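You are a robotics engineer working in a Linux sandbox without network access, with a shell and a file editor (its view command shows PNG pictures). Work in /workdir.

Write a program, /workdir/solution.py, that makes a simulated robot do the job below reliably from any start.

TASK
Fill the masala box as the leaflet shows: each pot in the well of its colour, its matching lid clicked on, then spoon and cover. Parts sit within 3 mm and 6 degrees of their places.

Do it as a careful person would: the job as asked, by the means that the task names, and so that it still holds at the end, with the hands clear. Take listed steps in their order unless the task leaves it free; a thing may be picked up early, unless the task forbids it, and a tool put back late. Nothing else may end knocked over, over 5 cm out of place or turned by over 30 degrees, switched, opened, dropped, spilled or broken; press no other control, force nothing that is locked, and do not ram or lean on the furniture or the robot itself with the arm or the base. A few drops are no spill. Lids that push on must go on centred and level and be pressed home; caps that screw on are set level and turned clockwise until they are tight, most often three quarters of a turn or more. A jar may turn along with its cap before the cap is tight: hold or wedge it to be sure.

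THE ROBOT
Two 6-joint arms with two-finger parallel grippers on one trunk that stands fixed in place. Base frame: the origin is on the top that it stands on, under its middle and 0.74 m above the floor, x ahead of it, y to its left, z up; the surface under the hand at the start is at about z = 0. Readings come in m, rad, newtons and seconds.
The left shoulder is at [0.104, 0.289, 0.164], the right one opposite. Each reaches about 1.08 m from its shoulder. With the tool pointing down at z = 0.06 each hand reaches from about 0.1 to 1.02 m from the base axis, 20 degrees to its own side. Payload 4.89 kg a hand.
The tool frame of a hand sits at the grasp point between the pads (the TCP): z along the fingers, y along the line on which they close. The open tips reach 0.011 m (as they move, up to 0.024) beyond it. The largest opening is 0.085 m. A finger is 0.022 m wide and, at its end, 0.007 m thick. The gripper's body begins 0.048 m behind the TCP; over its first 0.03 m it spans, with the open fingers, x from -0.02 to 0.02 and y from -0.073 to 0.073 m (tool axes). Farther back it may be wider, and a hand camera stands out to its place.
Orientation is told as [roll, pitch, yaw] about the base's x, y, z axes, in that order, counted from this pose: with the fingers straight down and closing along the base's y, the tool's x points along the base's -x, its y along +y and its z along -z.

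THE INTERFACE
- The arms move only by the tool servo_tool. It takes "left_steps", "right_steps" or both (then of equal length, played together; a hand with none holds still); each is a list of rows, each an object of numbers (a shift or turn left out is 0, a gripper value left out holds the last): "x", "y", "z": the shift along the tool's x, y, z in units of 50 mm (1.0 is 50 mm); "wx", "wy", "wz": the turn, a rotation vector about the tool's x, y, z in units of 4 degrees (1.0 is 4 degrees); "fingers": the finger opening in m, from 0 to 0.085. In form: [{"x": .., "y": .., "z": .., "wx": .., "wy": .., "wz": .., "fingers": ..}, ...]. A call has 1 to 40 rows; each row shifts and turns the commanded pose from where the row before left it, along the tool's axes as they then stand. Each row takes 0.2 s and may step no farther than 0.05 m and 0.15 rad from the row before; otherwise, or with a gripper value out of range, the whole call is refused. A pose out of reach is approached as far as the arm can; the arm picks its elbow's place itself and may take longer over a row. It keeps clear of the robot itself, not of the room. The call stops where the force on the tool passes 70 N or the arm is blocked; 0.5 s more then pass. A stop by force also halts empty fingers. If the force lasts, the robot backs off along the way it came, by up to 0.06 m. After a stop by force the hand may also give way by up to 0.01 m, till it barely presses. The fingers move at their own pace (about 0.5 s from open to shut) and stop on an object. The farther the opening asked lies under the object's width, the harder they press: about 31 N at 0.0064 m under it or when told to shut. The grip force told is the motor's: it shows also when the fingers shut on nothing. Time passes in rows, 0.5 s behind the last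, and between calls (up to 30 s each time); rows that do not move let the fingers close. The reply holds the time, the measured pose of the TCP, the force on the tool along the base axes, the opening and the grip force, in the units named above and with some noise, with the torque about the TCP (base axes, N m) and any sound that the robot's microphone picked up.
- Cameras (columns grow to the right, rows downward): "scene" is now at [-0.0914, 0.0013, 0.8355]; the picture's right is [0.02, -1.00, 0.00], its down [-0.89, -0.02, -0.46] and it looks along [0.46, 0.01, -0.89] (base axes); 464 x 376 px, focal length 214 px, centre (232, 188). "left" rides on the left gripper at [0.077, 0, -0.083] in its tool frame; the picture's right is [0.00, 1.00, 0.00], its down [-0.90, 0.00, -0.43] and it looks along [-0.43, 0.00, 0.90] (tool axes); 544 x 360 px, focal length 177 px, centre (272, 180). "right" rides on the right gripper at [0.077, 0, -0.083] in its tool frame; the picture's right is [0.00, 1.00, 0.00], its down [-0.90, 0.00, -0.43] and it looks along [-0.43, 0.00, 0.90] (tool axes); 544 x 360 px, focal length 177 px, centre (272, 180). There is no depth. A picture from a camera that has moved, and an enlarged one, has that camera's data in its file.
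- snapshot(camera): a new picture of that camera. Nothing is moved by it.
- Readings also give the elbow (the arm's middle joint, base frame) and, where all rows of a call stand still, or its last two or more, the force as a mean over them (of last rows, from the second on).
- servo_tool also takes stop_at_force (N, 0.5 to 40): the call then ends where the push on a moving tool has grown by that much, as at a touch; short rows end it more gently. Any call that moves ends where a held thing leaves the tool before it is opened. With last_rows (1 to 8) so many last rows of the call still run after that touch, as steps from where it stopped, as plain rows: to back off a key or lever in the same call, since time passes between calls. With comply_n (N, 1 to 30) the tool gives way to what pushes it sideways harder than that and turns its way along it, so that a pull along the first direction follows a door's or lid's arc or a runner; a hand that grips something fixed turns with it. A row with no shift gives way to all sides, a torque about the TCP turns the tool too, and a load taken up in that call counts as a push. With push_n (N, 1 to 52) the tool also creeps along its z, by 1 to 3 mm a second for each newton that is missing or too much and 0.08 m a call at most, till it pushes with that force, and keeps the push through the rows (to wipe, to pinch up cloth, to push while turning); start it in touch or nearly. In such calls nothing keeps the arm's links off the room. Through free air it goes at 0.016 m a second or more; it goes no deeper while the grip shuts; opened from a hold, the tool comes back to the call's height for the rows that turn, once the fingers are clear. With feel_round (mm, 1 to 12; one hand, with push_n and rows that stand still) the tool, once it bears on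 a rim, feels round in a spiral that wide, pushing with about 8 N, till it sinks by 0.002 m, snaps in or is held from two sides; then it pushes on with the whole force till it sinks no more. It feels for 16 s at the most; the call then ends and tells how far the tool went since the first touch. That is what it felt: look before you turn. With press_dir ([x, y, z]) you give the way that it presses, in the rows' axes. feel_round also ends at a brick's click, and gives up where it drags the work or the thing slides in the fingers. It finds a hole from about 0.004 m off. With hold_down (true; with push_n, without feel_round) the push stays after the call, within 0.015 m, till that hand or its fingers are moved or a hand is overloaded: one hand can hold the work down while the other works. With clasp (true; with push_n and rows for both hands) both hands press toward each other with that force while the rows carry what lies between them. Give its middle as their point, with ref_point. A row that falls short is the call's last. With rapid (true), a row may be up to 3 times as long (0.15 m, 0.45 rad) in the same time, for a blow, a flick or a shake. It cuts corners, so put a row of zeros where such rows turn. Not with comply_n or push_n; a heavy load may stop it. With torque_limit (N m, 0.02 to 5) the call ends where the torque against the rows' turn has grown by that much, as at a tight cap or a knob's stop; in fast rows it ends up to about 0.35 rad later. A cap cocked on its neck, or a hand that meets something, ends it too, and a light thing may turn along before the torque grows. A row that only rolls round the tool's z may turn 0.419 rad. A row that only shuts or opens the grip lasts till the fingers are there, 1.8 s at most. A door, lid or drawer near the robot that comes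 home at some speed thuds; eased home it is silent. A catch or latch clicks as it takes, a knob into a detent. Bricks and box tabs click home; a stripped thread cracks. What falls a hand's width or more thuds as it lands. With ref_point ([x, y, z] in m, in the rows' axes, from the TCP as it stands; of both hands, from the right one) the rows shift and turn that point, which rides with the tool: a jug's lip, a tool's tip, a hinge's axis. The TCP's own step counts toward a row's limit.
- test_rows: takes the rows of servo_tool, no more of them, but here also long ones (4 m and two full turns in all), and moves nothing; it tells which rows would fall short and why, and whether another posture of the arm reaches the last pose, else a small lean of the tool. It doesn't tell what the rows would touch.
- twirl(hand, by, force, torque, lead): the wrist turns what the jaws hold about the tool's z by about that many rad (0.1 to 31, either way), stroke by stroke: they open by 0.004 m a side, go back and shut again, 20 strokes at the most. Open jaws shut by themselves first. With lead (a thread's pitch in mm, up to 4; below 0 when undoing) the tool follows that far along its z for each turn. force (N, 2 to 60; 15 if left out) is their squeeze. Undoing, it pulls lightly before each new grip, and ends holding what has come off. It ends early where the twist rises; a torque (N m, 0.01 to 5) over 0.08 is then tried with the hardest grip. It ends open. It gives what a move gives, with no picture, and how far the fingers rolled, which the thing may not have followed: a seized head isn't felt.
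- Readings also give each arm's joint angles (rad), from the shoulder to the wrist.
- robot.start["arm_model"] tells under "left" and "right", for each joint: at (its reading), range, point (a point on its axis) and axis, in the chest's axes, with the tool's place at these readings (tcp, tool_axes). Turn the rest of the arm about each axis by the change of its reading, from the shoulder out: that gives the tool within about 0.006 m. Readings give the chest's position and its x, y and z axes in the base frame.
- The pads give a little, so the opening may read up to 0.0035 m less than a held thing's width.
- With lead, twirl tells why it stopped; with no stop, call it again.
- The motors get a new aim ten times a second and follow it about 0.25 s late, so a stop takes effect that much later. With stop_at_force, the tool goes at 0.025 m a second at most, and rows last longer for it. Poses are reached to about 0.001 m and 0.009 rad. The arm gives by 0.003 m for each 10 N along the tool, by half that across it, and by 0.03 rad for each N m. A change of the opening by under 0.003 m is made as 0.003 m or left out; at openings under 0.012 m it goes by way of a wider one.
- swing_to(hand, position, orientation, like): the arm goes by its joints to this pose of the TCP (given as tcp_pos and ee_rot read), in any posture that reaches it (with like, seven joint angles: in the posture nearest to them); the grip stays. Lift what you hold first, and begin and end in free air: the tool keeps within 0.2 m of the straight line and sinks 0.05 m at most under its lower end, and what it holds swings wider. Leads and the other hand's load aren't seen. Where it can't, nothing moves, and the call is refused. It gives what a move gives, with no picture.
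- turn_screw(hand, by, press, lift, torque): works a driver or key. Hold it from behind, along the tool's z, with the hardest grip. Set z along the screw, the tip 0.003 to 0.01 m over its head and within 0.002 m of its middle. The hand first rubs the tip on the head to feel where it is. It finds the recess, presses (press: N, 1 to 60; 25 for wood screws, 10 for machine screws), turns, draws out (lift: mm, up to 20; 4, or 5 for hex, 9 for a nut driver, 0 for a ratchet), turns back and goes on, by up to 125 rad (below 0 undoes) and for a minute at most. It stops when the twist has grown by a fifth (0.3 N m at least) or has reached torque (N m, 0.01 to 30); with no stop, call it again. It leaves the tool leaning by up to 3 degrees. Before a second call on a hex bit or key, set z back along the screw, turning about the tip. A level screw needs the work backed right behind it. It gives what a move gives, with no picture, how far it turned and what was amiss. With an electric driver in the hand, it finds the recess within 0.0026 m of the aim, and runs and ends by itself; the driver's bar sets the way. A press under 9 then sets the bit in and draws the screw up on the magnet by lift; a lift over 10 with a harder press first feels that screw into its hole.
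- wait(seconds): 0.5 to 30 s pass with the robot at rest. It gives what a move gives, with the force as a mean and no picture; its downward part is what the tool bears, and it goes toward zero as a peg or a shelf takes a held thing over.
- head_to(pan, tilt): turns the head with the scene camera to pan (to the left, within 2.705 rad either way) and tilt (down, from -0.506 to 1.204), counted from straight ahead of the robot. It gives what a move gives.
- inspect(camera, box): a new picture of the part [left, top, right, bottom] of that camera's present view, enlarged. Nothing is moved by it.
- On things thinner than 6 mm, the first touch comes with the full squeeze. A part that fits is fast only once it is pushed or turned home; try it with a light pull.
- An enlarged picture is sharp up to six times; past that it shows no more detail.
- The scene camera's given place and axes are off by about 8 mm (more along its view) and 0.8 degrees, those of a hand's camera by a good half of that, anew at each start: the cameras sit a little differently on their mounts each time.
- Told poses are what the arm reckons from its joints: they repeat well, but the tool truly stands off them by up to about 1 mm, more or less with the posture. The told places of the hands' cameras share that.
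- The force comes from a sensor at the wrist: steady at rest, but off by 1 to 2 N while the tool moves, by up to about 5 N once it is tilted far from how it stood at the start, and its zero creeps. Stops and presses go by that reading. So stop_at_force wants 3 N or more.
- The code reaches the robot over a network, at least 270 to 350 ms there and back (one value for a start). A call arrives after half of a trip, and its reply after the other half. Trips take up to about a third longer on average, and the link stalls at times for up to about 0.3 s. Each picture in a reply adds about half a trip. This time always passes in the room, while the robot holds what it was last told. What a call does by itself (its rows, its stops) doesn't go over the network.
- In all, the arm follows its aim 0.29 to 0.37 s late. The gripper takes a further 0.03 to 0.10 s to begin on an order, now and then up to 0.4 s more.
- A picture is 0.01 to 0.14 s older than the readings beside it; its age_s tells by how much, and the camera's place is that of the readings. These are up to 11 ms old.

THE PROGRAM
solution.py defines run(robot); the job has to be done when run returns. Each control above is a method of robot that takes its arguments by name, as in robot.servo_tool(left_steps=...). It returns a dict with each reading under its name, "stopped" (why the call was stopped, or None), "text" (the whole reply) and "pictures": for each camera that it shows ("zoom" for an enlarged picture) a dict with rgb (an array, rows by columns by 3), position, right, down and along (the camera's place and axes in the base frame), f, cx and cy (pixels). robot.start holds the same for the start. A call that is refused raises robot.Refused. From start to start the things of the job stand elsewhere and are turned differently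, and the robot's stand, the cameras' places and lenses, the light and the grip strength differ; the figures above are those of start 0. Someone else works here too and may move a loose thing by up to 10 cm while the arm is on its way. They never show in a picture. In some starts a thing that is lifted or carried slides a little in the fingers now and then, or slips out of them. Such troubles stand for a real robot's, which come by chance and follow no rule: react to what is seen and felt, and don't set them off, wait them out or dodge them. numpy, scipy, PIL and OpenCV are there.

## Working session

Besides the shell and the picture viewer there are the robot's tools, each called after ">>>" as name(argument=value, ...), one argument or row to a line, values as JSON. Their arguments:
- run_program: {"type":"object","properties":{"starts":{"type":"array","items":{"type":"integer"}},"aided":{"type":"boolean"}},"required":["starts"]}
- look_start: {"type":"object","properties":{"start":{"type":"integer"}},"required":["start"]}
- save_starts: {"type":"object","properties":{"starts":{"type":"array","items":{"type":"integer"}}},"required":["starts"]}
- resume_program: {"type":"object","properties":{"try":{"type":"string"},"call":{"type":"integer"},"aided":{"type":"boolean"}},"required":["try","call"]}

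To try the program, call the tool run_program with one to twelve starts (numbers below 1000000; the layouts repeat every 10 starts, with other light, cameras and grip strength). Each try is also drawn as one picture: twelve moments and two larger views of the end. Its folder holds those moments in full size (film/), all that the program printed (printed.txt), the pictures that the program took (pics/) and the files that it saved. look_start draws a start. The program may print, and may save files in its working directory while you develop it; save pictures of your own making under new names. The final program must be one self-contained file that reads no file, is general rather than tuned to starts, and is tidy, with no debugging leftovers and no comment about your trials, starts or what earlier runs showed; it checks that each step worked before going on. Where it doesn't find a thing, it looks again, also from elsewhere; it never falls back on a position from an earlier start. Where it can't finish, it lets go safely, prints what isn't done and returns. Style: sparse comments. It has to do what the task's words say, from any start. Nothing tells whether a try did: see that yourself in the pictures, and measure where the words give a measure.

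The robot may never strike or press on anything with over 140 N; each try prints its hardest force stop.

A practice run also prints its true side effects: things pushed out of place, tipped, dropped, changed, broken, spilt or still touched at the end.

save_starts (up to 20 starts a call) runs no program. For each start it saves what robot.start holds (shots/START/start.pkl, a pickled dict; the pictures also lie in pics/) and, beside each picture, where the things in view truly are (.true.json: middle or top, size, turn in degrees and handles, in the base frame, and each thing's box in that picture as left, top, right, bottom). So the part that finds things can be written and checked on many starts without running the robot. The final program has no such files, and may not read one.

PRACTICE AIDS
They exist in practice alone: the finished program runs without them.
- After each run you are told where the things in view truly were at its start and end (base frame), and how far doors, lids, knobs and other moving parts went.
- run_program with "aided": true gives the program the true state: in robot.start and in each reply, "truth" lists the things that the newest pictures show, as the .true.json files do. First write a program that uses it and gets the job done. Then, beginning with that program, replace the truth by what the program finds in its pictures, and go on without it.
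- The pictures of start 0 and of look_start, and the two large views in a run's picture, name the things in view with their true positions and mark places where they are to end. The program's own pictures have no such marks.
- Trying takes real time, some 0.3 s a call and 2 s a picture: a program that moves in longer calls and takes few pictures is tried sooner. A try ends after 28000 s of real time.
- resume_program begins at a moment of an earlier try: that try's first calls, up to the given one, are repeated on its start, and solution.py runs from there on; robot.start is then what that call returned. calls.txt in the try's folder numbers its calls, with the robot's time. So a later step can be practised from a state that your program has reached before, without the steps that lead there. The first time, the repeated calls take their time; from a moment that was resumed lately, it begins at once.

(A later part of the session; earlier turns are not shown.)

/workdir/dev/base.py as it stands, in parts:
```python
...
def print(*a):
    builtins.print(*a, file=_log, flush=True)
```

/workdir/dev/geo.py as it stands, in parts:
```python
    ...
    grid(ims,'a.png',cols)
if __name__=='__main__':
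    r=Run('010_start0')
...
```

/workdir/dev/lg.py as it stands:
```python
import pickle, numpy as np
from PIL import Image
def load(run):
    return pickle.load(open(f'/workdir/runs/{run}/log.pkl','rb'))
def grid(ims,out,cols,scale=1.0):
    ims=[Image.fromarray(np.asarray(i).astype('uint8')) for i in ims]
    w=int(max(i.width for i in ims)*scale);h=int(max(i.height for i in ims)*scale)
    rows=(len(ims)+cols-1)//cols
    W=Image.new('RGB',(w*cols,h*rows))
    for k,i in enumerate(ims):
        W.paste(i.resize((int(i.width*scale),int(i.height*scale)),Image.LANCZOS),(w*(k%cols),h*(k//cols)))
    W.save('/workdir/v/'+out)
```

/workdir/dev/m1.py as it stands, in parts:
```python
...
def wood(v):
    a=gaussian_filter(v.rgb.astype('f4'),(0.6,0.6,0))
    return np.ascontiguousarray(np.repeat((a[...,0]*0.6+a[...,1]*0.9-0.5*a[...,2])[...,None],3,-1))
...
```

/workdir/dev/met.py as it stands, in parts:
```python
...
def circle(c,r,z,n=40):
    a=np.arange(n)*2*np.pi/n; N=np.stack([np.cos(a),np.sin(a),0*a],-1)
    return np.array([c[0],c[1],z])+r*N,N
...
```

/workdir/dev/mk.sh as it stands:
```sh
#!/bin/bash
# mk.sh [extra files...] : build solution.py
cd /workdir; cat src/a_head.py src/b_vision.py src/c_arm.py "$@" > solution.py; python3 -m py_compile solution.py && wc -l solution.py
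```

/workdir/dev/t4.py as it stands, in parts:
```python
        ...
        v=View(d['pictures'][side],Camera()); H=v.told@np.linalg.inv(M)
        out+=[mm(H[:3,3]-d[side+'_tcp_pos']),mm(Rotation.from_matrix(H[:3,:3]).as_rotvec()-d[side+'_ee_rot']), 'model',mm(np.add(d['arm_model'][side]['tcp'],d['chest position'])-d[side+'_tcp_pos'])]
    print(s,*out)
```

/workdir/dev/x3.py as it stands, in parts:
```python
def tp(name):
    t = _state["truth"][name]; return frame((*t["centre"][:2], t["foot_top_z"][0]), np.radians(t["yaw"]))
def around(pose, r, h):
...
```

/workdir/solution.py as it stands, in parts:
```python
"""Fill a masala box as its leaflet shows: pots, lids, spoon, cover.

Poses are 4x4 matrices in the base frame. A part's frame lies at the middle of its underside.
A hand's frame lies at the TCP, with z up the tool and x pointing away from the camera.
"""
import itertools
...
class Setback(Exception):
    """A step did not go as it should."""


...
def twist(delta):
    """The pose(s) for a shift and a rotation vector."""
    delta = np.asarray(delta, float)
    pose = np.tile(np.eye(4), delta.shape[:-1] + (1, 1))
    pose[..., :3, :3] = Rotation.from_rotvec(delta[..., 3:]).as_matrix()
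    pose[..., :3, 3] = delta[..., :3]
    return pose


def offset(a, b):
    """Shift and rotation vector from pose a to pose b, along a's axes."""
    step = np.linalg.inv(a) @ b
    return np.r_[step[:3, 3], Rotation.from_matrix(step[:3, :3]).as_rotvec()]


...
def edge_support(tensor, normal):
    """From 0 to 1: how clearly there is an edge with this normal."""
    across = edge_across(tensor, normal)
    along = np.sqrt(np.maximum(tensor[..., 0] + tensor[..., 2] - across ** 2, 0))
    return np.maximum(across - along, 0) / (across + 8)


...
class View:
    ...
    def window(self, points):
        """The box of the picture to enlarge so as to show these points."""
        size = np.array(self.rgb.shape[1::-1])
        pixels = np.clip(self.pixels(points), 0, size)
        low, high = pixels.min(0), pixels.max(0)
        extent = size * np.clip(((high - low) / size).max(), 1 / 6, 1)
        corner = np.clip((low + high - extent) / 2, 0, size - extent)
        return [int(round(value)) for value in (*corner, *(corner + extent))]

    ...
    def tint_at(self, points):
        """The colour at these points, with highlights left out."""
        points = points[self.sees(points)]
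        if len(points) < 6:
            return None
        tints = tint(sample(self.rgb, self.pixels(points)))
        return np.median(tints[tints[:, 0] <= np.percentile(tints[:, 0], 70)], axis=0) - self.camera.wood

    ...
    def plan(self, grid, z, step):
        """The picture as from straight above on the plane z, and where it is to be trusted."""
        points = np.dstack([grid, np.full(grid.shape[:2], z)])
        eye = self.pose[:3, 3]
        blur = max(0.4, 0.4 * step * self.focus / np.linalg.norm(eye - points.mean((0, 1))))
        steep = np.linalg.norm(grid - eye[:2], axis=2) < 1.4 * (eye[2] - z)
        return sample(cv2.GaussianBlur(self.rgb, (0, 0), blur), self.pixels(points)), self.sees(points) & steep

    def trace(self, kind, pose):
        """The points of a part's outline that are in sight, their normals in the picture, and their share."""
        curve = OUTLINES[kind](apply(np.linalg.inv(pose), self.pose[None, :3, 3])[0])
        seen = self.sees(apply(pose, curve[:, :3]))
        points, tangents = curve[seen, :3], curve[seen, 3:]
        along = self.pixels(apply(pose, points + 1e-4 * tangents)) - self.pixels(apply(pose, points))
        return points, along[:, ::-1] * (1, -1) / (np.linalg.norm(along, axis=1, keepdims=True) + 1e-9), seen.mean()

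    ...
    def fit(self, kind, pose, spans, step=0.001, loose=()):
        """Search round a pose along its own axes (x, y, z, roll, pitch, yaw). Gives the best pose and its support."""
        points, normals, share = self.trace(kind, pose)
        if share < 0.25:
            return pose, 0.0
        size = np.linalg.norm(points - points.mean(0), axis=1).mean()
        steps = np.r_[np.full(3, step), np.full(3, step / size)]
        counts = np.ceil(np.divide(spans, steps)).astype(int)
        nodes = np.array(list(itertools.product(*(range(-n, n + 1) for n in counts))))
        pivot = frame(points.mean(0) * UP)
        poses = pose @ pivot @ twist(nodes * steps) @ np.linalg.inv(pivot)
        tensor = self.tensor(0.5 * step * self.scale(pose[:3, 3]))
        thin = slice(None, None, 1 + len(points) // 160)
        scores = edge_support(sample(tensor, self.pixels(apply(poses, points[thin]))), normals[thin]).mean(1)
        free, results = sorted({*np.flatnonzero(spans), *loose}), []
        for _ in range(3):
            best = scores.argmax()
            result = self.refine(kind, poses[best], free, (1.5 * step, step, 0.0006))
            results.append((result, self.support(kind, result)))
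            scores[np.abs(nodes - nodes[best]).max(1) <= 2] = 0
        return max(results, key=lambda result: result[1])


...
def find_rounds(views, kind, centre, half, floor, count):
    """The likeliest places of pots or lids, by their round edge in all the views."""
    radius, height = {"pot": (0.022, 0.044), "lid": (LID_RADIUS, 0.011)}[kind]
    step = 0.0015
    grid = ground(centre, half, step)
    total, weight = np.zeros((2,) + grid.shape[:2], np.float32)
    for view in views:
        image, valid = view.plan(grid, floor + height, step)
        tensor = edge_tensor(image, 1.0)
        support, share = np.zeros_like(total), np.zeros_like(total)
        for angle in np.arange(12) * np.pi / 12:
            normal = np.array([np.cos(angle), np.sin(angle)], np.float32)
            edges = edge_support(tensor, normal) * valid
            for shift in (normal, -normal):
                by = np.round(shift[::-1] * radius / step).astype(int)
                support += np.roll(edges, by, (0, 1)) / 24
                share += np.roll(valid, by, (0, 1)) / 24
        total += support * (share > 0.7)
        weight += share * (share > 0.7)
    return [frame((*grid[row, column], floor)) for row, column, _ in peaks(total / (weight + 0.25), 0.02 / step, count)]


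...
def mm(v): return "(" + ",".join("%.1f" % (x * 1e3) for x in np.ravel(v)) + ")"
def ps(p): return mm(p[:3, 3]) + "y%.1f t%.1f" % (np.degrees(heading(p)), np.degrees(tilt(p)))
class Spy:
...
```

View /workdir/v/a.png

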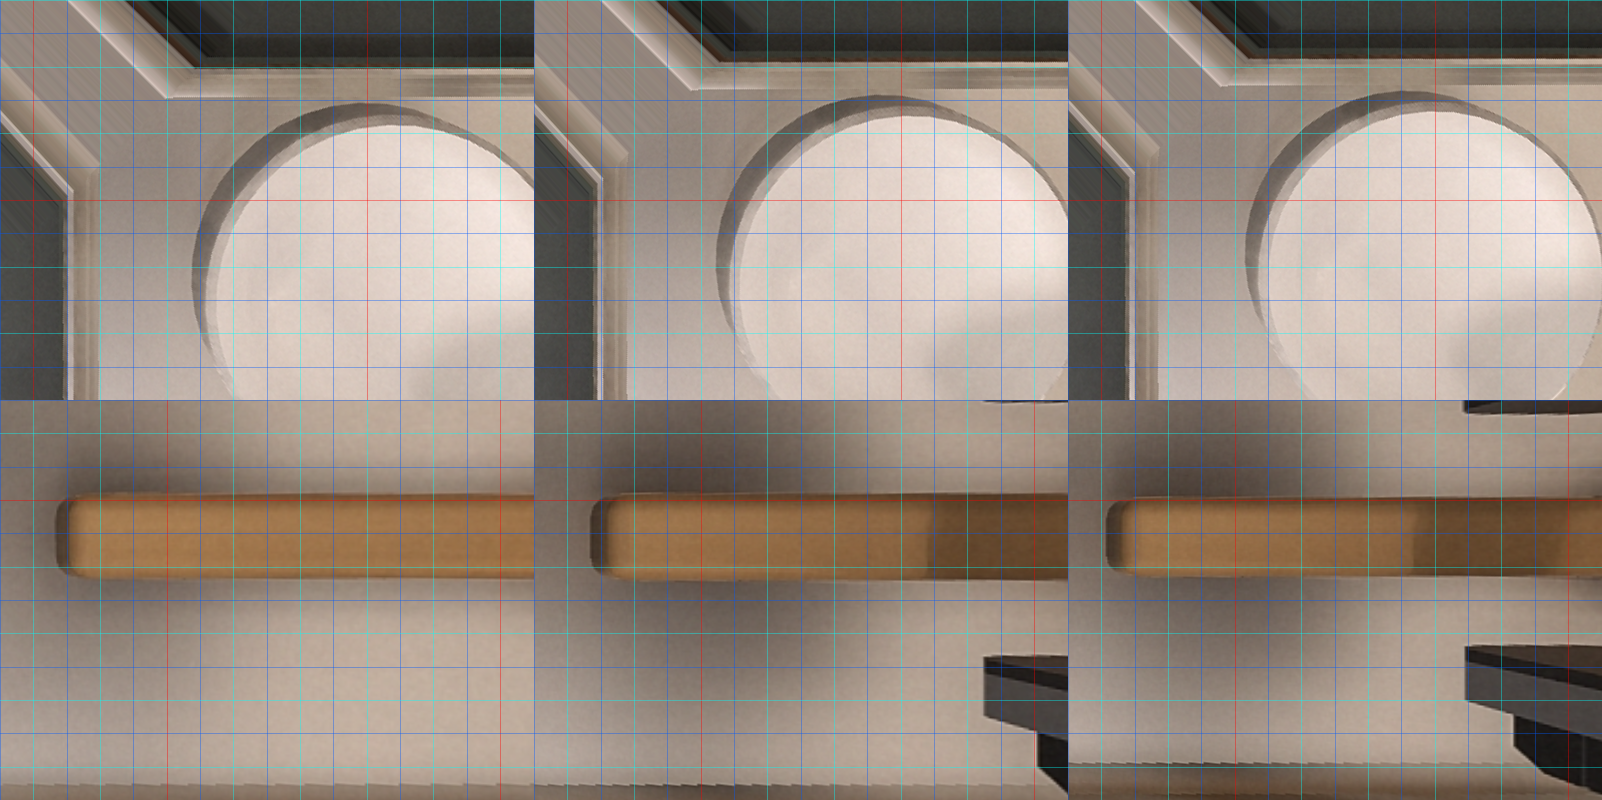

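View /workdir/v/b.png

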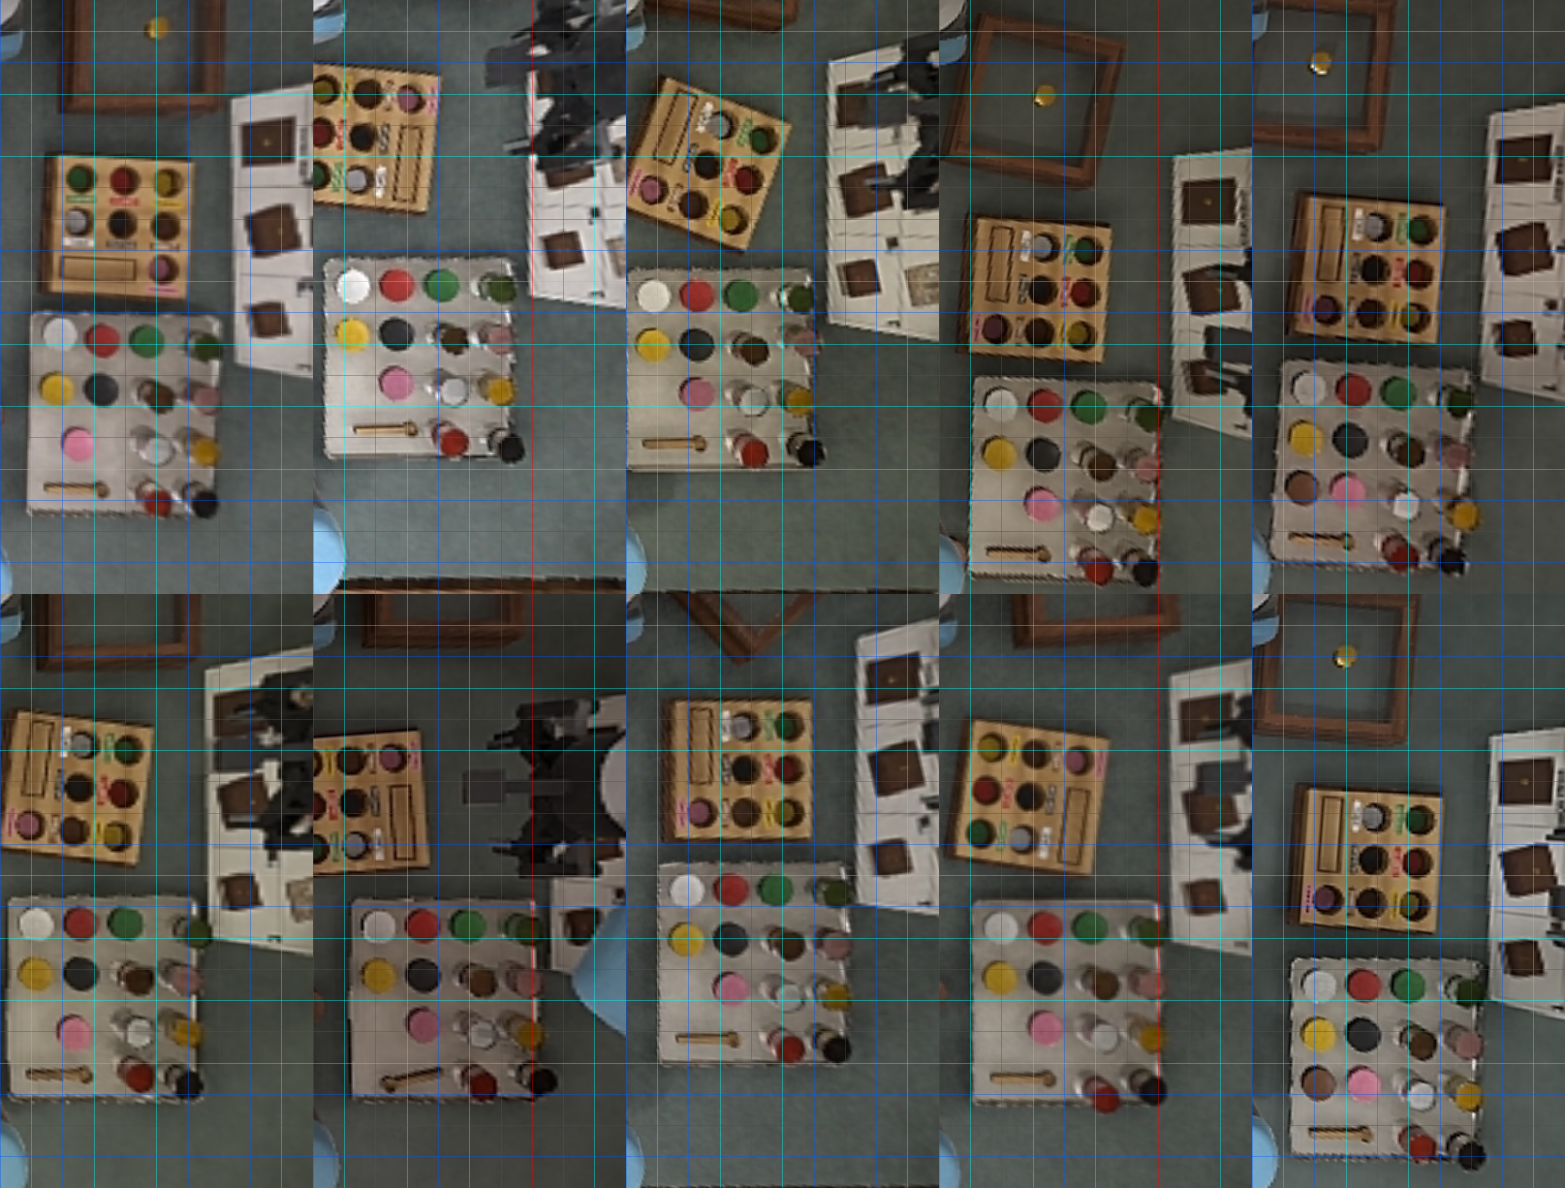

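```bash
cd /workdir; mkdir -p old; cp -r src old/src1; cat > src/a_head.py <<'E'
"""Fill a masala box as its leaflet shows: pots, lids, spoon, cover.

Poses are 4x4 matrices in the base frame. A part's frame lies at the middle of its underside.
A hand's frame lies at the TCP, with z up the tool and x pointing away from the camera.
"""
import copy
import itertools
from collections import namedtuple

import cv2
import numpy as np
from scipy.optimize import least_squares, linear_sum_assignment
from scipy.spatial.transform import Rotation

UP = np.array([0.0, 0.0, 1.0])
TOOL_AXES = np.array([-1.0, 1.0, -1.0])

# The wells in the leaflet's order, in the frame of the box.
WELLS = {"yellow": (-0.066, 0.070), "red": (0.0, 0.070), "green": (0.066, 0.070), "brown": (-0.066, 0.004),
         "black": (0.0, 0.004), "white": (0.066, 0.004), "pink": (-0.066, -0.062)}
WELL_RADIUS, BLOCK_HALF, BLOCK_TOP, BOX_HALF, PLINTH_TOP = 0.0238, 0.103, 0.038, 0.113, 0.020
SLOT, SLOT_HALF, RAIL_TOP = (0.035, -0.066), (0.0558, 0.0155), 0.043
CUP_AT, CUP_RADIUS, BAR_HALF, BAR_HEIGHT = 0.038, 0.012, 0.006, 0.012
COVER_TOP, WINDOW_HALF, KNOB_RADIUS = 0.058, 0.088, 0.015
TRAY_HALF, TRAY_RIM = (0.150, 0.161), 0.012
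CARRY = 0.083  # carried things pass at this height
SURE = 0.42  # the least support for an outline that is really there

# Colours as (log brightness, log red/green, log blue/green), counted from the block's wood.
WOOD = (4.85, 0.24, -0.38)
TINTS = {
    "pot": {"yellow": (-0.58, 0.09, -1.45), "red": (-0.93, 0.89, -0.01), "green": (-0.74, -0.36, -0.26),
            "brown": (-0.69, 0.12, -0.05), "black": (-1.36, -0.10, 0.32), "white": (0.40, -0.20, 0.34),
            "pink": (-0.09, 0.10, 0.31)},
    "lid": {"yellow": (-0.08, -0.02, -0.78), "red": (-0.51, 0.89, 0.27), "green": (-0.47, -0.78, -0.19),
            "brown": (-0.68, 0.08, 0.14), "black": (-0.79, -0.20, 0.36), "white": (0.40, -0.20, 0.34),
            "pink": (0.04, 0.24, 0.52)}}


class Setback(Exception):
    """A step did not go as it should."""


# Poses

def frame(position=(0.0, 0.0, 0.0), yaw=0.0, lean=0.0):
    pose = np.eye(4)
    pose[:3, :3] = Rotation.from_euler("ZY", [yaw, lean]).as_matrix()
    pose[:3, 3] = position
    return pose


def twist(delta):
    """The pose(s) for a shift and a rotation vector."""
    delta = np.asarray(delta, float)
    pose = np.tile(np.eye(4), delta.shape[:-1] + (1, 1))
    pose[..., :3, :3] = Rotation.from_rotvec(delta[..., 3:]).as_matrix()
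    pose[..., :3, 3] = delta[..., :3]
    return pose


def relative(a, b):
    return np.linalg.inv(a) @ b


def offset(a, b):
    """Shift and rotation vector from pose a to pose b, along a's axes."""
    step = relative(a, b)
    return np.r_[step[:3, 3], Rotation.from_matrix(step[:3, :3]).as_rotvec()]


def shifted(pose, by):
    return frame(by) @ pose


def raised(pose, by):
    return shifted(pose, by * UP)


def apply(pose, points):
    return np.asarray(points, float) @ np.swapaxes(pose[..., :3, :3], -1, -2) + pose[..., None, :3, 3]


def heading(pose):
    return np.arctan2(pose[1, 0], pose[0, 0])


def tilt(pose):
    return np.arccos(np.clip(pose[2, 2], -1, 1))


def turned_to(pose, yaw):
    """The same pose, turned about its own z to this heading."""
    return pose @ frame(yaw=yaw - heading(pose))


def apart(a, b):
    return np.hypot(*(a[:2, 3] - b[:2, 3]))


def wrap(angle):
    return (angle + np.pi) % (2 * np.pi) - np.pi


# Outlines: rows of a point and its tangent, in the part's frame, as seen from the point `eye`.

def ring(radius, z, count=36, centre=(0.0, 0.0), facing=None, eye=None):
    angle = np.arange(count) * 2 * np.pi / count
    out = np.c_[np.cos(angle), np.sin(angle), np.zeros(count)]
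    curve = np.c_[np.r_[centre, z] + radius * out, np.cross(UP, out)]
    if facing:
        sight = eye - curve[:, :3]
        curve = curve[facing * ((out * sight).sum(1) / np.linalg.norm(sight, axis=1) - 0.08) > 0]
    return curve


def line(a, b, count):
    a, b = np.array(a, float), np.array(b, float)
    share = (np.arange(count)[:, None] + 0.5) / count
    return np.c_[a + share * (b - a), np.tile((b - a) / np.linalg.norm(b - a), (count, 1))]


def rectangle(half, z, spacing, centre=(0.0, 0.0)):
    corners = [np.r_[centre + np.multiply(half, s), z] for s in ((1, 1), (-1, 1), (-1, -1), (1, -1), (1, 1))]
    return np.vstack([line(a, b, round(np.linalg.norm(b - a) / spacing) + 1) for a, b in itertools.pairwise(corners)])


def pot_outline(eye):
    near = [(0.0212, POT.height), (POT.radius, 0.0324), (POT.radius, 0.0229), (POT.radius, 0.0035)]
    far = [(0.0228, 0.0463), (0.0212, 0.0402)]
    return np.vstack([ring(radius, z, 48, facing=facing, eye=eye)
                      for facing, rings in ((1, near), (-1, far)) for radius, z in rings])


def lid_outline(eye):
    return np.vstack([ring(LID.radius, 0.0107, 64), ring(0.025, LID.height, 24),
                      ring(LID.radius, 0, 64, facing=1, eye=eye)])


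def spoon_outline(eye):
    curves = [ring(radius, SPOON.height, 24, (CUP_AT, 0)) for radius in (CUP_RADIUS, 0.010)]
    for y in (-BAR_HALF, BAR_HALF):
        z = 0.001 if eye[1] / y > 1 else BAR_HEIGHT - 0.001
        curves.append(line((0.003 - SPOON.radius, y, z), (CUP_AT - 0.015, y, z), 24))
    z = 0.001 if eye[0] < -SPOON.radius else BAR_HEIGHT - 0.001
    return np.vstack(curves + [line((-SPOON.radius, -0.004, z), (-SPOON.radius, 0.004, z), 6)])


def cover_outline(eye):
    return np.vstack([rectangle(0.1123, COVER_TOP, 0.009), rectangle(0.1038, COVER_TOP, 0.018),
                      rectangle(WINDOW_HALF, COVER_TOP + 0.001, 0.007), ring(KNOB_RADIUS, 0.0804)])


def tray_outline(eye):
    return rectangle(TRAY_HALF, TRAY_RIM, 0.01)


def box_outline(eye, contents=()):
    rails = [line((SLOT[0] - SLOT_HALF[0], y, RAIL_TOP), (SLOT[0] + SLOT_HALF[0], y, RAIL_TOP), 16)
             for middle in (SLOT[1] - SLOT_HALF[1], SLOT[1] + SLOT_HALF[1])
             for y in [middle + np.sign(middle - eye[1]) * 0.0017]]
    curve = np.vstack([ring(WELL_RADIUS, BLOCK_TOP, 24, centre) for centre in WELLS.values()]
                      + [rectangle(BLOCK_HALF, BLOCK_TOP, 0.006)] + rails)
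    for part in contents:
        centre, top = part.seated[:2, 3], part.seated[2, 3] + part.kind.height - 0.0013
        sight = eye - curve[:, :3]
        run = sight[:, :2] * ((top - curve[:, 2]) / sight[:, 2]).clip(1e-6)[:, None]
        share = (((centre - curve[:, :2]) * run).sum(1) / (run * run).sum(1)).clip(0, 1)
        clear = np.linalg.norm(curve[:, :2] + share[:, None] * run - centre, axis=1) > part.kind.radius + 0.002
        curve = np.vstack([curve[clear], ring(part.kind.radius, top, 16, centre)])
    return curve


# width: between the fingers; tips: their height on the part; seat: the part's height in the box;
# astray: how much higher it may be let go; turns: the headings in which it fits.
Kind = namedtuple("Kind", "name outline radius height width tips seat astray turns")
POT = Kind("pot", pot_outline, 0.0229, 0.046, 0.046, 0.026, PLINTH_TOP, 0.006, 24)
LID = Kind("lid", lid_outline, 0.0263, 0.012, 0.0526, 0.002, 0.058, 0.003, 24)
SPOON = Kind("spoon", spoon_outline, 0.05, 0.014, 2 * BAR_HALF, 0.0062, BLOCK_TOP, 0.003, 1)
COVER = Kind("cover", cover_outline, 0.16, 0.083, 2 * KNOB_RADIUS, 0.064, PLINTH_TOP, 0.004, 4)


# Solids: clouds of points in the part's frame.

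def drum(radius, height, centre=(0.0, 0.0)):
    return np.vstack([ring(radius, z, 16, centre)[:, :3] for z in (0, height)])


def brick(low, high):
    return np.array(list(itertools.product(*zip(low, high))))


def slab(half, z, spacing, centre=(0.0, 0.0)):
    insets = np.arange(0, np.min(half) - 0.001, spacing)
    return np.vstack([rectangle(np.subtract(half, inset), z, spacing, centre)[:, :3] for inset in insets])


def pieces(kind):
    """The convex pieces of a part that block the view."""
    if kind is SPOON:
        return [brick((-kind.radius, -0.008, 0), (CUP_AT, 0.008, 0.014)), drum(0.014, 0.015, (CUP_AT, 0))]
    if kind is COVER:
        side = brick((WINDOW_HALF - 0.002, -BOX_HALF, 0), (BOX_HALF + 0.002, BOX_HALF, COVER_TOP))
        return [apply(frame(yaw=k * np.pi / 2), side) for k in range(4)] + [drum(0.017, 0.025) + COVER_TOP * UP]
    return [drum(kind.radius + 0.002, kind.height + 0.001)]


def roof(kind):
    """Points all over the top of a part."""
    if kind is SPOON:
        return np.vstack([slab((kind.radius, BAR_HALF), BAR_HEIGHT, 0.004), drum(CUP_RADIUS, kind.height, (CUP_AT, 0))])
    if kind is COVER:
        return np.vstack([slab(BOX_HALF, COVER_TOP, 0.008), drum(KNOB_RADIUS, kind.height)])
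    return np.vstack([ring(kind.radius - inset, kind.height, 48)[:, :3] for inset in (0, 0.006, 0.012)])


# Patterns: where on a map a thing shows its colour, and where it does not.

def square(x, y, half):
    return (np.abs(x) < np.ravel(half)[0]) & (np.abs(y) < np.ravel(half)[-1])


def box_masks(x, y):
    block = square(x, y, BLOCK_HALF)
    holes = np.any([(np.hypot(x - a, y - b) < WELL_RADIUS) | square(x - a, y - b + 0.031, (0.023, 0.006))
                    for a, b in WELLS.values()], axis=0)
    return block & ~holes, holes | (square(x, y, BLOCK_HALF + 0.01) & ~block)


def spoon_masks(x, y):
    def grown(by):
        return (np.hypot(x - CUP_AT, y) < CUP_RADIUS + by) | square(x + 0.01, y, (0.04 + by, BAR_HALF + by))
    return grown(0) & (np.hypot(x - CUP_AT, y) > 0.008), grown(0.012) & ~grown(0.005)


def cover_masks(x, y):
    return (square(x, y, BOX_HALF) & ~square(x, y, WINDOW_HALF),
            square(x, y, 0.05) | (square(x, y, BOX_HALF + 0.04) & ~square(x, y, BOX_HALF + 0.02)))


def tray_masks(x, y):
    inside = square(x, y, TRAY_HALF)
    return inside & ~square(x, y, np.subtract(TRAY_HALF, 0.02)), square(x, y, np.add(TRAY_HALF, 0.015)) & ~inside


Pattern = namedtuple("Pattern", "masks colour height size step period")
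BOX_PATTERN = Pattern(box_masks, (0, 0, 0), BLOCK_TOP, 0.17, 0.004, 2 * np.pi)
SPOON_PATTERN = Pattern(spoon_masks, (-0.1, 0, 0.05), BAR_HEIGHT, 0.065, 0.002, 2 * np.pi)
COVER_PATTERN = Pattern(cover_masks, (-0.75, 0.15, 0.08), COVER_TOP, 0.22, 0.004, np.pi / 2)
TRAY_PATTERN = Pattern(tray_masks, (0.25, -0.17, 0.30), TRAY_RIM, 0.25, 0.004, np.pi)
E
cat > src/b_vision.py <<'E'


# Seeing

def tint(rgb):
    level = np.log(np.asarray(rgb, np.float32) + 8)
    return np.stack([level.mean(-1), level[..., 0] - level[..., 1], level[..., 2] - level[..., 1]], -1)


def tint_gap(a, b):
    return np.linalg.norm((np.asarray(a) - b) * (0.3, 1.0, 0.7), axis=-1)


def sample(image, pixels):
    flat = np.asarray(pixels, np.float32).reshape(-1, pixels.shape[-2], 2)
    values = cv2.remap(image, flat, None, cv2.INTER_LINEAR, borderMode=cv2.BORDER_REPLICATE)
    return values.reshape(pixels.shape[:-1] + image.shape[2:])


def edge_tensor(rgb, blur):
    level = cv2.GaussianBlur(np.log(rgb.astype(np.float32) + 40), (0, 0), blur) * 300 * blur
    down, right = np.gradient(level, axis=(0, 1))
    return np.dstack([(right * right).sum(2), (right * down).sum(2), (down * down).sum(2)])


def edge_across(tensor, normal):
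    x, y = normal[..., 0], normal[..., 1]
    return np.sqrt(np.maximum(x * x * tensor[..., 0] + 2 * x * y * tensor[..., 1] + y * y * tensor[..., 2], 0))


def edge_support(tensor, normal):
    """From 0 to 1: how clearly there is an edge with this normal."""
    across = edge_across(tensor, normal)
    along = np.sqrt(np.maximum(tensor[..., 0] + tensor[..., 2] - across ** 2, 0))
    return np.maximum(across - along, 0) / (across + 8)


class Camera:
    """How a camera truly sits on its mount, and how it shows the block's wood."""

    def __init__(self):
        self.mount, self.wood = np.eye(4), np.array(WOOD)


class View:
    def __init__(self, picture, camera):
        self.camera, self.rgb = camera, np.asarray(picture["rgb"], np.uint8)
        self.told = frame(picture["position"])
        axes = np.transpose([picture["right"], picture["down"], picture["along"]])
        self.told[:3, :3] = Rotation.from_matrix(axes).as_matrix()
        self.focus, self.centre = picture["f"], np.array([picture["cx"], picture["cy"]]) - 0.5
        self.free = np.pad(np.ones(np.subtract(self.rgb.shape[:2], 8), np.float32), 4)
        self.tensors = {}

    @property
    def pose(self):
        return self.told @ self.camera.mount

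    def local(self, points):
        pose = self.pose
        return (points - pose[:3, 3]) @ pose[:3, :3]

    def pixels(self, points):
        seen = self.local(points)
        return np.clip(self.centre + self.focus * seen[..., :2] / np.maximum(seen[..., 2:], 1e-4), -9000, 9000)

    def scale(self, pose):
        """Pixels per metre at a part."""
        return self.focus / max(self.local(pose[:3, 3])[2], 0.05)

    def window(self, points):
        """The box of the picture to enlarge so as to show these points."""
        size = np.array(self.rgb.shape[1::-1])
        pixels = np.clip(self.pixels(points), 0, size)
        low, high = pixels.min(0), pixels.max(0)
        extent = size * np.clip(((high - low) / size).max(), 1 / 6, 1)
        corner = np.clip((low + high - extent) / 2, 0, size - extent)
        return [int(round(value)) for value in (*corner, *(corner + extent))]

    def without(self, pose, solids):
        """The same view with these convex solids masked."""
        view = copy.copy(self)
        view.free = self.free.copy()
        for solid in solids:
            points = apply(pose, solid)
            if self.local(points)[:, 2].min() > 0.005:
                cv2.fillConvexPoly(view.free, cv2.convexHull(self.pixels(points).astype(np.int32)), 0)
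        return view

    def sees(self, points):
        return sample(self.free, self.pixels(points)) > 0.99

    def tensor(self, blur):
        blur = round(max(blur, 0.8), 1)
        if blur not in self.tensors:
            self.tensors[blur] = edge_tensor(self.rgb, blur)
        return self.tensors[blur]

    def plan(self, grid, z, step):
        """The picture as from straight above on the plane z, and where it is to be trusted."""
        points = np.dstack([grid, np.full(grid.shape[:2], z)])
        eye = self.pose[:3, 3]
        blur = max(0.4, 0.4 * step * self.focus / (eye[2] - z))
        steep = np.linalg.norm(grid - eye[:2], axis=2) < 1.4 * (eye[2] - z)
        return sample(cv2.GaussianBlur(self.rgb, (0, 0), blur), self.pixels(points)), self.sees(points) & steep


class Trace:
    """The points of an outline that a view has in sight, with their normals in the picture."""

    def __init__(self, view, outline, pose):
        curve = outline(relative(pose, view.pose)[:3, 3])
        curve = curve[view.sees(apply(pose, curve[:, :3]))]
        self.view, self.points, self.scale = view, curve[:, :3], view.scale(pose)
        self.start = self.pixels(pose)
        along = view.pixels(apply(pose, self.points + 1e-4 * curve[:, 3:])) - self.start
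        self.normals = along[:, ::-1] * (1, -1) / (np.linalg.norm(along, axis=1, keepdims=True) + 1e-9)

    def pixels(self, pose):
        return self.view.pixels(apply(pose, self.points))

    def score(self, pose, blur):
        return edge_support(sample(self.view.tensor(blur * self.scale), self.pixels(pose)), self.normals).sum(-1)

    def match(self, reach):
        """Find the nearest edges. Gives a function that tells by how many pixels a pose misses them."""
        width = max(1.5, reach * self.scale)
        shifts, normals = np.linspace(-width, width, 21), self.normals[:, None]
        tensor = sample(self.view.tensor(width / 6), self.start[:, None] + shifts[:, None] * normals)
        strength = edge_across(tensor, normals)
        peak = (strength * np.exp(-0.5 * (shifts / width) ** 2))[:, 1:-1].argmax(1) + 1
        near = np.take_along_axis(strength, np.clip(peak[:, None] + np.arange(-2, 3), 0, 20), 1)
        weight = np.maximum(near - 0.7 * near.max(1, keepdims=True), 0) + 1e-9
        found = shifts[peak] + (weight @ np.arange(-2, 3)) / weight.sum(1) * (shifts[1] - shifts[0])
        trust = near[:, 2] ** 2 / (near[:, 2] ** 2 + 15 ** 2) * (np.abs(peak - 10) < 9)
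        return lambda pose: trust * (((self.pixels(pose) - self.start) * self.normals).sum(1) - found)


def traces(views, outline, pose):
    return [trace for trace in (Trace(view, outline, pose) for view in views) if len(trace.points) >= 12]


def support(views, outline, pose):
    """From 0 to 1: how well the pictures show this outline there."""
    seen = traces(views, outline, pose)
    return sum(trace.score(pose, 0.00025) for trace in seen) / max(40, sum(len(trace.points) for trace in seen))


def refine(views, outline, pose, free, reach):
    seen = traces(views, outline, pose)
    if not seen:
        return pose
    matches, scale = [trace.match(reach) for trace in seen], np.mean([trace.scale for trace in seen])
    pull = 0.1 * scale * np.array([1, 1, 1, 0.03, 0.03, 0.03])[free]

    def misses(values):
        moved = pose @ twist(values @ np.eye(6)[free])
        return np.concatenate([match(moved) for match in matches] + [values * pull])

    best = least_squares(misses, np.zeros(len(free)), loss="cauchy", f_scale=max(0.4, 0.25 * reach * scale),
                         x_scale=1 / pull, max_nfev=12)
    return pose @ twist(best.x @ np.eye(6)[free])


def fit(views, outline, pose, spans, step=0.001, loose=()):
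    """Search round a pose along its own axes (x, y, z, roll, pitch, yaw). Gives the best pose and its support."""
    seen = traces(views, outline, pose)
    if not seen:
        return pose, 0.0
    points = np.vstack([trace.points for trace in seen])
    steps = np.repeat([step, step / np.linalg.norm(points - points.mean(0), axis=1).mean()], 3)
    counts = np.ceil(np.pad(spans, (0, 6 - len(spans))) / steps).astype(int)
    nodes = np.array(list(itertools.product(*(range(-count, count + 1) for count in counts))))
    middle = points.mean(0) * UP
    poses = pose @ frame(middle) @ twist(nodes * steps) @ frame(-middle)
    scores = np.concatenate([sum(trace.score(some, step / 2) for trace in seen)
                             for some in np.array_split(poses, 1 + len(poses) // 2000)])
    free, results = sorted({*np.flatnonzero(spans), *loose}), []
    while len(results) < 3 and scores.max() >= 0:
        best = scores.argmax()
        scores[np.abs(nodes - nodes[best]).max(1) <= 2] = -1
        result = poses[best]
        for reach in (1.5 * step, step, 0.0006):
            result = refine(views, outline, result, free, reach)
        results.append((result, support(views, outline, result)))
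    return likeliest(results)


def likeliest(fits):
    return max(fits, key=lambda result: result[1])


def ground(centre, half, step):
    axis = np.arange(-half, half + step / 2, step)
    return np.dstack(np.meshgrid(centre[0] + axis, centre[1] + axis))


def peaks(scores, radius, count):
    scores = scores.copy()
    for _ in range(count):
        row, column = np.unravel_index(scores.argmax(), scores.shape)
        yield row, column
        cv2.circle(scores, (int(column), int(row)), int(radius), -1, -1)


def find_pattern(views, pattern, centre, half, floor=0.0, count=1):
    """The likeliest poses of a thing, by the pattern of its colour."""
    grid = ground(centre, half, pattern.step)
    total, weight = np.zeros((2,) + grid.shape[:2], np.float32)
    for view in views:
        image, valid = view.plan(grid, floor + pattern.height, pattern.step)
        total += valid * np.exp(-0.5 * (tint_gap(tint(image) - view.camera.wood, pattern.colour) / 0.13) ** 2)
        weight += valid
    layers = total / np.maximum(weight, 1), np.minimum(weight, 1)
    local = ground((0, 0), pattern.step * round(pattern.size / pattern.step), pattern.step)

    def mean(mask):
        kernel = mask.astype(np.float32) / mask.sum()
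        likeness, known = (cv2.filter2D(layer, -1, kernel, borderType=cv2.BORDER_CONSTANT) for layer in layers)
        return likeness / np.maximum(known, 0.7)

    yaws = np.arange(0, pattern.period, np.radians(5))
    masks = [pattern.masks(*np.moveaxis(local @ frame(yaw=yaw)[:2, :2], 2, 0)) for yaw in yaws]
    maps = np.array([mean(inside) - mean(outside) for inside, outside in masks])
    return [frame((*grid[row, column], floor), yaws[maps[:, row, column].argmax()])
            for row, column in peaks(maps.max(0), 0.4 * pattern.size / pattern.step, count)]


def find_rounds(views, kind, centre, half, floor, count):
    """The likeliest places of pots or lids, by their round edge in all the views."""
    step = 0.0015
    grid = ground(centre, half, step)
    total, weight = np.zeros((2,) + grid.shape[:2], np.float32)
    for view in views:
        image, valid = view.plan(grid, floor + kind.height - 0.0015, step)
        tensor = edge_tensor(image, 1.0)
        edges, share = np.zeros_like(total), np.zeros_like(total)
        for angle in np.arange(12) * np.pi / 12:
            normal = np.array([np.cos(angle), np.sin(angle)], np.float32)
            across = edge_support(tensor, normal) * valid
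            for shift in (normal, -normal):
                by = np.round(shift[::-1] * (kind.radius - 0.0005) / step).astype(int)
                edges += np.roll(across, by, (0, 1)) / 24
                share += np.roll(valid, by, (0, 1)) / 24
        total += edges * (share > 0.7)
        weight += share * (share > 0.7)
    return [frame((*grid[row, column], floor)) for row, column in peaks(total / (weight + 0.25), 0.02 / step, count)]


def tint_at(views, points):
    """The colour at these points, with highlights left out."""
    seen = [tint(sample(view.rgb, view.pixels(points)))[view.sees(points)] - view.camera.wood for view in views]
    tints = np.vstack(seen)
    if len(tints) < 6:
        return np.full(3, 9.0)
    return np.median(tints[tints[:, 0] <= np.percentile(tints[:, 0], 70)], axis=0)


def colour_gaps(views, kind, pose):
    """How far the top of a pot or lid is from each of the colours."""
    z = 0.041 if kind is POT else kind.height
    seen = tint_at(views, apply(pose, np.vstack([ring(radius, z, 12)[:, :3] for radius in (0.004, 0.009, 0.013)])))
    return {colour: tint_gap(seen, model) for colour, model in TINTS[kind.name].items()}


def balance(views, box):
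    spots = itertools.product((-0.096, -0.033, 0.033, 0.096), (0.085, 0.07, 0.055, 0.02, 0.004, -0.012), [BLOCK_TOP])
    views[0].camera.wood += tint_at(views, apply(box, list(spots)))


def calibrate(views, poses):
    """Find how a hand's camera sits on its mount from the box's pose in each view. Gives the box's true pose."""
    camera = views[0].camera
    prior = np.repeat([200, 100], 3)
    state = np.r_[offset(np.eye(4), camera.mount), poses[0][:2, 3], heading(poses[0])]

    def unpack(values):
        camera.mount = twist(values[:6])
        return frame((*values[6:8], 0), values[8])

    def misses(values, matches):
        pose = unpack(values)
        return np.concatenate([match(pose) for match in matches] + [values[:6] * prior])

    for reach, soft in ((0.001, 10.0), (0.0015, 0.5), (0.0008, 0.4)):
        matches = [Trace(view, box_outline, pose).match(reach) for view, pose in zip(views, poses)]
        state = least_squares(misses, state, loss="soft_l1", f_scale=soft, x_scale=1e-3, args=(matches,)).x
        poses = [unpack(state)] * len(views)
    return poses[0]
E
cat > src/c_arm.py <<'E'


# Moving

def tip_reach(gap):
    """How far the finger tips stand out beyond the TCP."""
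    return np.interp(gap, (0.014, 0.03, 0.046, 0.053, 0.063, 0.085), (0.0242, 0.0234, 0.0216, 0.0204, 0.018, 0.0108))


def finger_blocks(gap):
    """The fingers and the palm as boxes (low and high corner) in the hand's frame."""
    y, z = gap / 2, -tip_reach(gap)
    finger = np.array([[(-0.011, y, z), (0.011, y + 0.0075, z + 0.019)],
                       [(-0.011, y, z + 0.019), (0.011, y + 0.014, z + 0.038)],
                       [(-0.02, y - 0.002, z + 0.036), (0.02, 0.05 + 0.27 * gap, 0.078)]])
    return np.sort(np.vstack([finger, finger * (1, -1, 1), [[(-0.03, -0.045, 0.055), (0.03, 0.045, 0.08)]]]), axis=1)


def clearance(hand, gaps, points):
    """The least distance between these points and the hand with its wrist and camera."""
    body = [[(-0.045, -0.045, 0.06), (0.045, 0.045, 0.3)], [(-0.105, -0.045, 0.065), (-0.03, 0.045, 0.13)]]
    blocks = np.vstack([body] + [finger_blocks(gap) for gap in gaps])
    local = apply(np.linalg.inv(hand), points)
    local = local[(np.abs(local[:, :2]) < 0.12).all(1) & (local[:, 2] > -0.04)]
    outside = np.maximum(blocks[:, :1] - local, local - blocks[:, 1:])
    return (np.linalg.norm(outside.clip(0), axis=2) + outside.max(2).clip(max=0)).min(initial=1)


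class Arm:
    WRIST, SIDE_STEP, NEAREST, TURN_LIMIT = 0.242, 0.134, 0.255, 2.9
    EYE = frame((-0.077, 0, 0.083), np.pi / 2) @ twist((0, 0, 0, np.radians(154.46), 0, 0))

    def __init__(self, robot, side):
        self.robot, self.side, self.sign = robot, side, 1 if side == "left" else -1
        self.foot = np.add(robot.start["chest position"], robot.start["arm_model"][side]["point"][0])[:2]
        self.camera, self.bias, self.heard = Camera(), np.zeros(6), ""
        self.lens = View(robot.start["pictures"][side], self.camera)
        self.note(robot.start)
        self.sight(self.lens, 1.0)

    def settle(self, pose, aim):
        """The motors follow their aim in small steps, so the aim is kept beside the pose."""
        slack = np.repeat([0.00055, 0.0052], 3)
        self.pose, self.aim = pose, pose if aim is None else pose @ twist(np.clip(offset(pose, aim), -slack, slack))

    def note(self, reply, aim=None):
        turn = Rotation.from_euler("xyz", reply[self.side + "_ee_rot"]).as_rotvec()
        self.settle(shifted(twist(self.bias) @ twist((0, 0, 0, *turn)), reply[self.side + "_tcp_pos"]), aim)
        self.gap, self.force = reply[self.side + "_finger_gap"], np.array(reply[self.side + "_wrist_force"])
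        self.heard += str(reply.get("heard") or "")

    def sight(self, view, weight=0.5):
        """The camera's told place differs a little from the readings; all poses are kept in the camera's terms."""
        pose = view.told @ np.linalg.inv(self.EYE)
        self.bias += weight * (offset(self.pose, pose).reshape(2, 3) @ self.pose[:3, :3].T).ravel()
        self.settle(pose, self.aim)

    def look(self, points=None):
        """A picture from the hand's camera, enlarged round these points, with the fingers masked."""
        if points is None:
            picture = self.robot.snapshot(camera=self.side)["pictures"][self.side]
        else:
            self.lens.told = self.pose @ self.EYE
            picture = self.robot.inspect(camera=self.side, box=self.lens.window(points))["pictures"]["zoom"]
        view = View(picture, self.camera)
        self.sight(view)
        return view.without(self.pose, [brick(low - 0.0007, high + 0.0007) for low, high in finger_blocks(self.gap)])

    @staticmethod
    def row(before, after):
        step = offset(before, after) * np.r_[TOOL_AXES / 0.05, TOOL_AXES / np.radians(4)]
        return dict(zip(("x", "y", "z", "wx", "wy", "wz"), map(float, step)))

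    def play(self, rows, aim=None, **options):
        reply = self.robot.servo_tool(**{self.side + "_steps": rows}, **options)
        self.note(reply, None if reply["stopped"] else aim)
        return reply["stopped"]

    def grip(self, opening):
        self.play([{"fingers": float(opening)}], self.aim)

    def move(self, *poses, step=0.049, fingers=None, **options):
        """Go through these poses in straight lines. Gives the reason if it was stopped."""
        way = [self.aim]
        for pose in poses:
            start, delta = way[-1], offset(way[-1], pose)
            count = int(max(np.linalg.norm(delta[:3]) / step, np.linalg.norm(delta[3:]) / 0.14)) + 1
            way += [start @ twist(delta * share) for share in np.arange(1, count + 1) / count]
        extra = {} if fingers is None else {"fingers": float(fingers)}
        for first in range(0, len(way) - 1, 40):
            some = way[first:first + 41]
            if stopped := self.play([self.row(a, b) | extra for a, b in itertools.pairwise(some)], some[-1], **options):
                return stopped
        return None

    def reach(self, *poses, **options):
        stopped = self.move(*poses, **options)
        miss = offset(self.pose, poses[-1])
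        if stopped or np.linalg.norm(miss[:3]) > 0.006 or np.linalg.norm(miss[3:]) > 0.05:
            raise Setback(f"the {self.side} hand did not arrive ({stopped or 'out of reach'})")

    def wrist(self, pose):
        return pose[:2, 3] + self.WRIST * pose[:2, 2] - self.foot

    def plane(self, wrist):
        """The heading at which the last joint is in the middle of its range."""
        return np.arctan2(wrist[1], wrist[0]) + self.sign * np.arcsin(min(1, self.SIDE_STEP / np.linalg.norm(wrist)))

    def posture(self, pose):
        wrist = self.wrist(pose)
        return np.r_[wrist, pose[2, 3], wrap(heading(pose) - self.plane(wrist)), np.arctan2(-pose[2, 0], pose[2, 2])]

    def suits(self, pose):
        posture = self.posture(pose)
        return np.linalg.norm(posture[:2]) >= self.NEAREST and abs(posture[3]) < self.TURN_LIMIT

    def route(self, goal, height):
        """A way up to a safe height, round the arm's own foot and down to the goal."""
        ends = [raised(pose, max(0, height - pose[2, 3])) for pose in (self.aim, goal)]
        a, b = map(self.posture, ends)
        nearest = min(0.29, np.linalg.norm(a[:2]), np.linalg.norm(b[:2]))
        count = int(max(np.linalg.norm((b - a)[:3]) / 0.035, np.abs(b - a)[3:].max() / 0.11)) + 1
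        way = []
        for values in np.linspace(a, b, count + 1)[1:-1]:
            wrist = values[:2] * max(1, nearest / np.linalg.norm(values[:2]))
            pose = frame(yaw=self.plane(wrist) + values[3], lean=values[4])
            way.append(shifted(pose, (*(wrist - self.wrist(pose)), values[2])))
        return [ends[0], *way, ends[1], goal]

    def travel(self, goal, height=0.12, **options):
        self.reach(*self.route(goal, height), **options)

    def can_go(self, poses):
        way = [self.aim, *self.route(poses[0], 0.12)[:-1:3], *poses]
        rows = [self.row(a, b) for a, b in itertools.pairwise(way)]
        return "fall short" not in self.robot.test_rows(**{self.side + "_steps": rows})["text"]
E
cat > src/d_job.py <<'E'


# The job

class Part:
    def __init__(self, kind, colour=""):
        self.kind, self.colour = kind, colour
        self.seat = frame((*WELLS.get(colour, SLOT if kind is SPOON else (0, 0)), kind.seat))
        self.opening = kind.width + (0.011 if kind in (POT, LID) else 0.016)
        self.pose = None  # where it was last seen
        self.held = None  # its pose in the hand
        self.seated = None  # its pose in the box
        self.done = False
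        self.tried = []

    def __str__(self):
        return f"{self.colour} {self.kind.name}".strip()

    def grasp(self, yaw, lean):
        """The hand that takes the part; if it leans, the part lies near the pads' lower corner."""
        side = np.clip(0.02 * lean, -0.007, 0.007)
        point = apply(self.pose, [self.kind.tips * UP])[0] + (0.011 - abs(side)) * abs(np.sin(lean)) * UP
        return frame(point, yaw, lean) @ frame((-side, 0, tip_reach(self.kind.width)))

    def surroundings(self, pose, margin):
        return apply(pose, drum(self.kind.radius + margin, self.kind.height))


def approach(hand):
    """From where the part is looked at, down to where it is taken."""
    return [raised(hand, 0.022) @ frame(0.05 * UP), raised(hand, 0.022), hand]


class Job:
    def __init__(self, robot):
        self.robot = robot
        self.left, self.right = Arm(robot, "left"), Arm(robot, "right")
        self.pots, self.lids = ({colour: Part(kind, colour) for colour in WELLS} for kind in (POT, LID))
        self.spoon, self.cover = Part(SPOON), Part(COVER)
        self.small = [*self.pots.values(), *self.lids.values(), self.spoon]
        self.parts = [*self.small, self.cover]
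        self.box = self.tray = self.cover_place = None

    def do(self):
        self.persist(self.glance)
        self.park(self.left)
        self.persist(self.adjust, self.right)
        self.park(self.right)
        self.persist(self.adjust, self.left)
        self.persist(self.fill)
        self.park(self.left)
        self.persist(self.bring, self.right, self.cover)
        self.park(self.right)

    @staticmethod
    def persist(step, *arguments, times=6):
        for attempt in range(times):
            try:
                return step(attempt, *arguments)
            except Setback:
                if attempt == times - 1:
                    raise

    def park(self, arm):
        x, y = self.cover_place[:2, 3] if arm is self.right else arm.foot
        arm.travel(frame((max(x, 0.38), y, 0.42)), 0.25)

    # Finding things

    def box_outline(self, eye):
        return box_outline(eye, [part for part in self.small[:-1] if part.seated is not None])

    def glance(self, attempt):
        """Find the box and the cover roughly with the head's camera."""
        picture = self.robot.start["pictures"]["scene"]
        if attempt:
            for arm in (self.left, self.right):
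                arm.travel(frame((0.36 + 0.03 * attempt, 0.85 * arm.foot[1], 0.5)), 0.3)
            self.robot.head_to(pan=0.1 * attempt * (-1) ** attempt, tilt=1.1)
            picture = self.robot.snapshot(camera="scene")["pictures"]["scene"]
        views = [View(picture, Camera())]
        self.box, score = likeliest(fit(views, box_outline, pose, (0.006, 0.006, 0, 0, 0, 0.06), 0.003)
                                    for pose in find_pattern(views, BOX_PATTERN, (0.3, 0), 0.45, count=2))
        if score < SURE:
            raise Setback("the box was not found")
        balance(views, self.box)
        self.cover_place, score = likeliest(fit(views, cover_outline, pose, (0.009, 0.009, 0, 0, 0, 0.08), 0.003)
                                            for pose in find_pattern(views, COVER_PATTERN, (0.3, -0.3), 0.4, count=3))
        if score < 0.3 or apart(self.cover_place, self.box) < 2 * BLOCK_HALF:
            raise Setback("the cover was not found")

    def behind(self, arm, view):
        """The view with what the hand holds masked."""
        for part in self.parts:
            if part.held is not None:
                view = view.without(arm.pose @ part.held, pieces(part.kind))
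        return view

    def seek(self, arm, outline, last, name):
        """Find the box or the cover near where it was."""
        for yaw, ahead in ((0, 0.04), (0.8, 0.08), (-0.8, 0.08), (0, -0.02)):
            hand = frame((*last[:2, 3], 0.24), yaw, 0.15) @ frame((ahead, 0, 0))
            if arm.suits(hand):
                arm.travel(hand, 0.2)
                views = [self.behind(arm, arm.look())]
                pose, _ = fit(views, outline, last, (0.12, 0.12, 0, 0, 0, 0.16), 0.004)
                pose, score = fit(views, outline, pose, (0.003, 0.003, 0, 0, 0, 0.02), 0.0015)
                if score > SURE:
                    return pose
        raise Setback(f"the {name} was not found")

    def follow_box(self, arm, view):
        """Confirm the box's pose in this view, or else find it anew."""
        box, score = fit([view], self.box_outline, self.box, (0.003, 0.003, 0, 0, 0, 0.01))
        self.box = box if score > SURE else self.seek(arm, self.box_outline, self.box, "box")
        for part in self.parts:
            if part.seated is not None:
                part.pose = self.box @ part.seated
        return score > SURE

    def adjust(self, attempt, arm):
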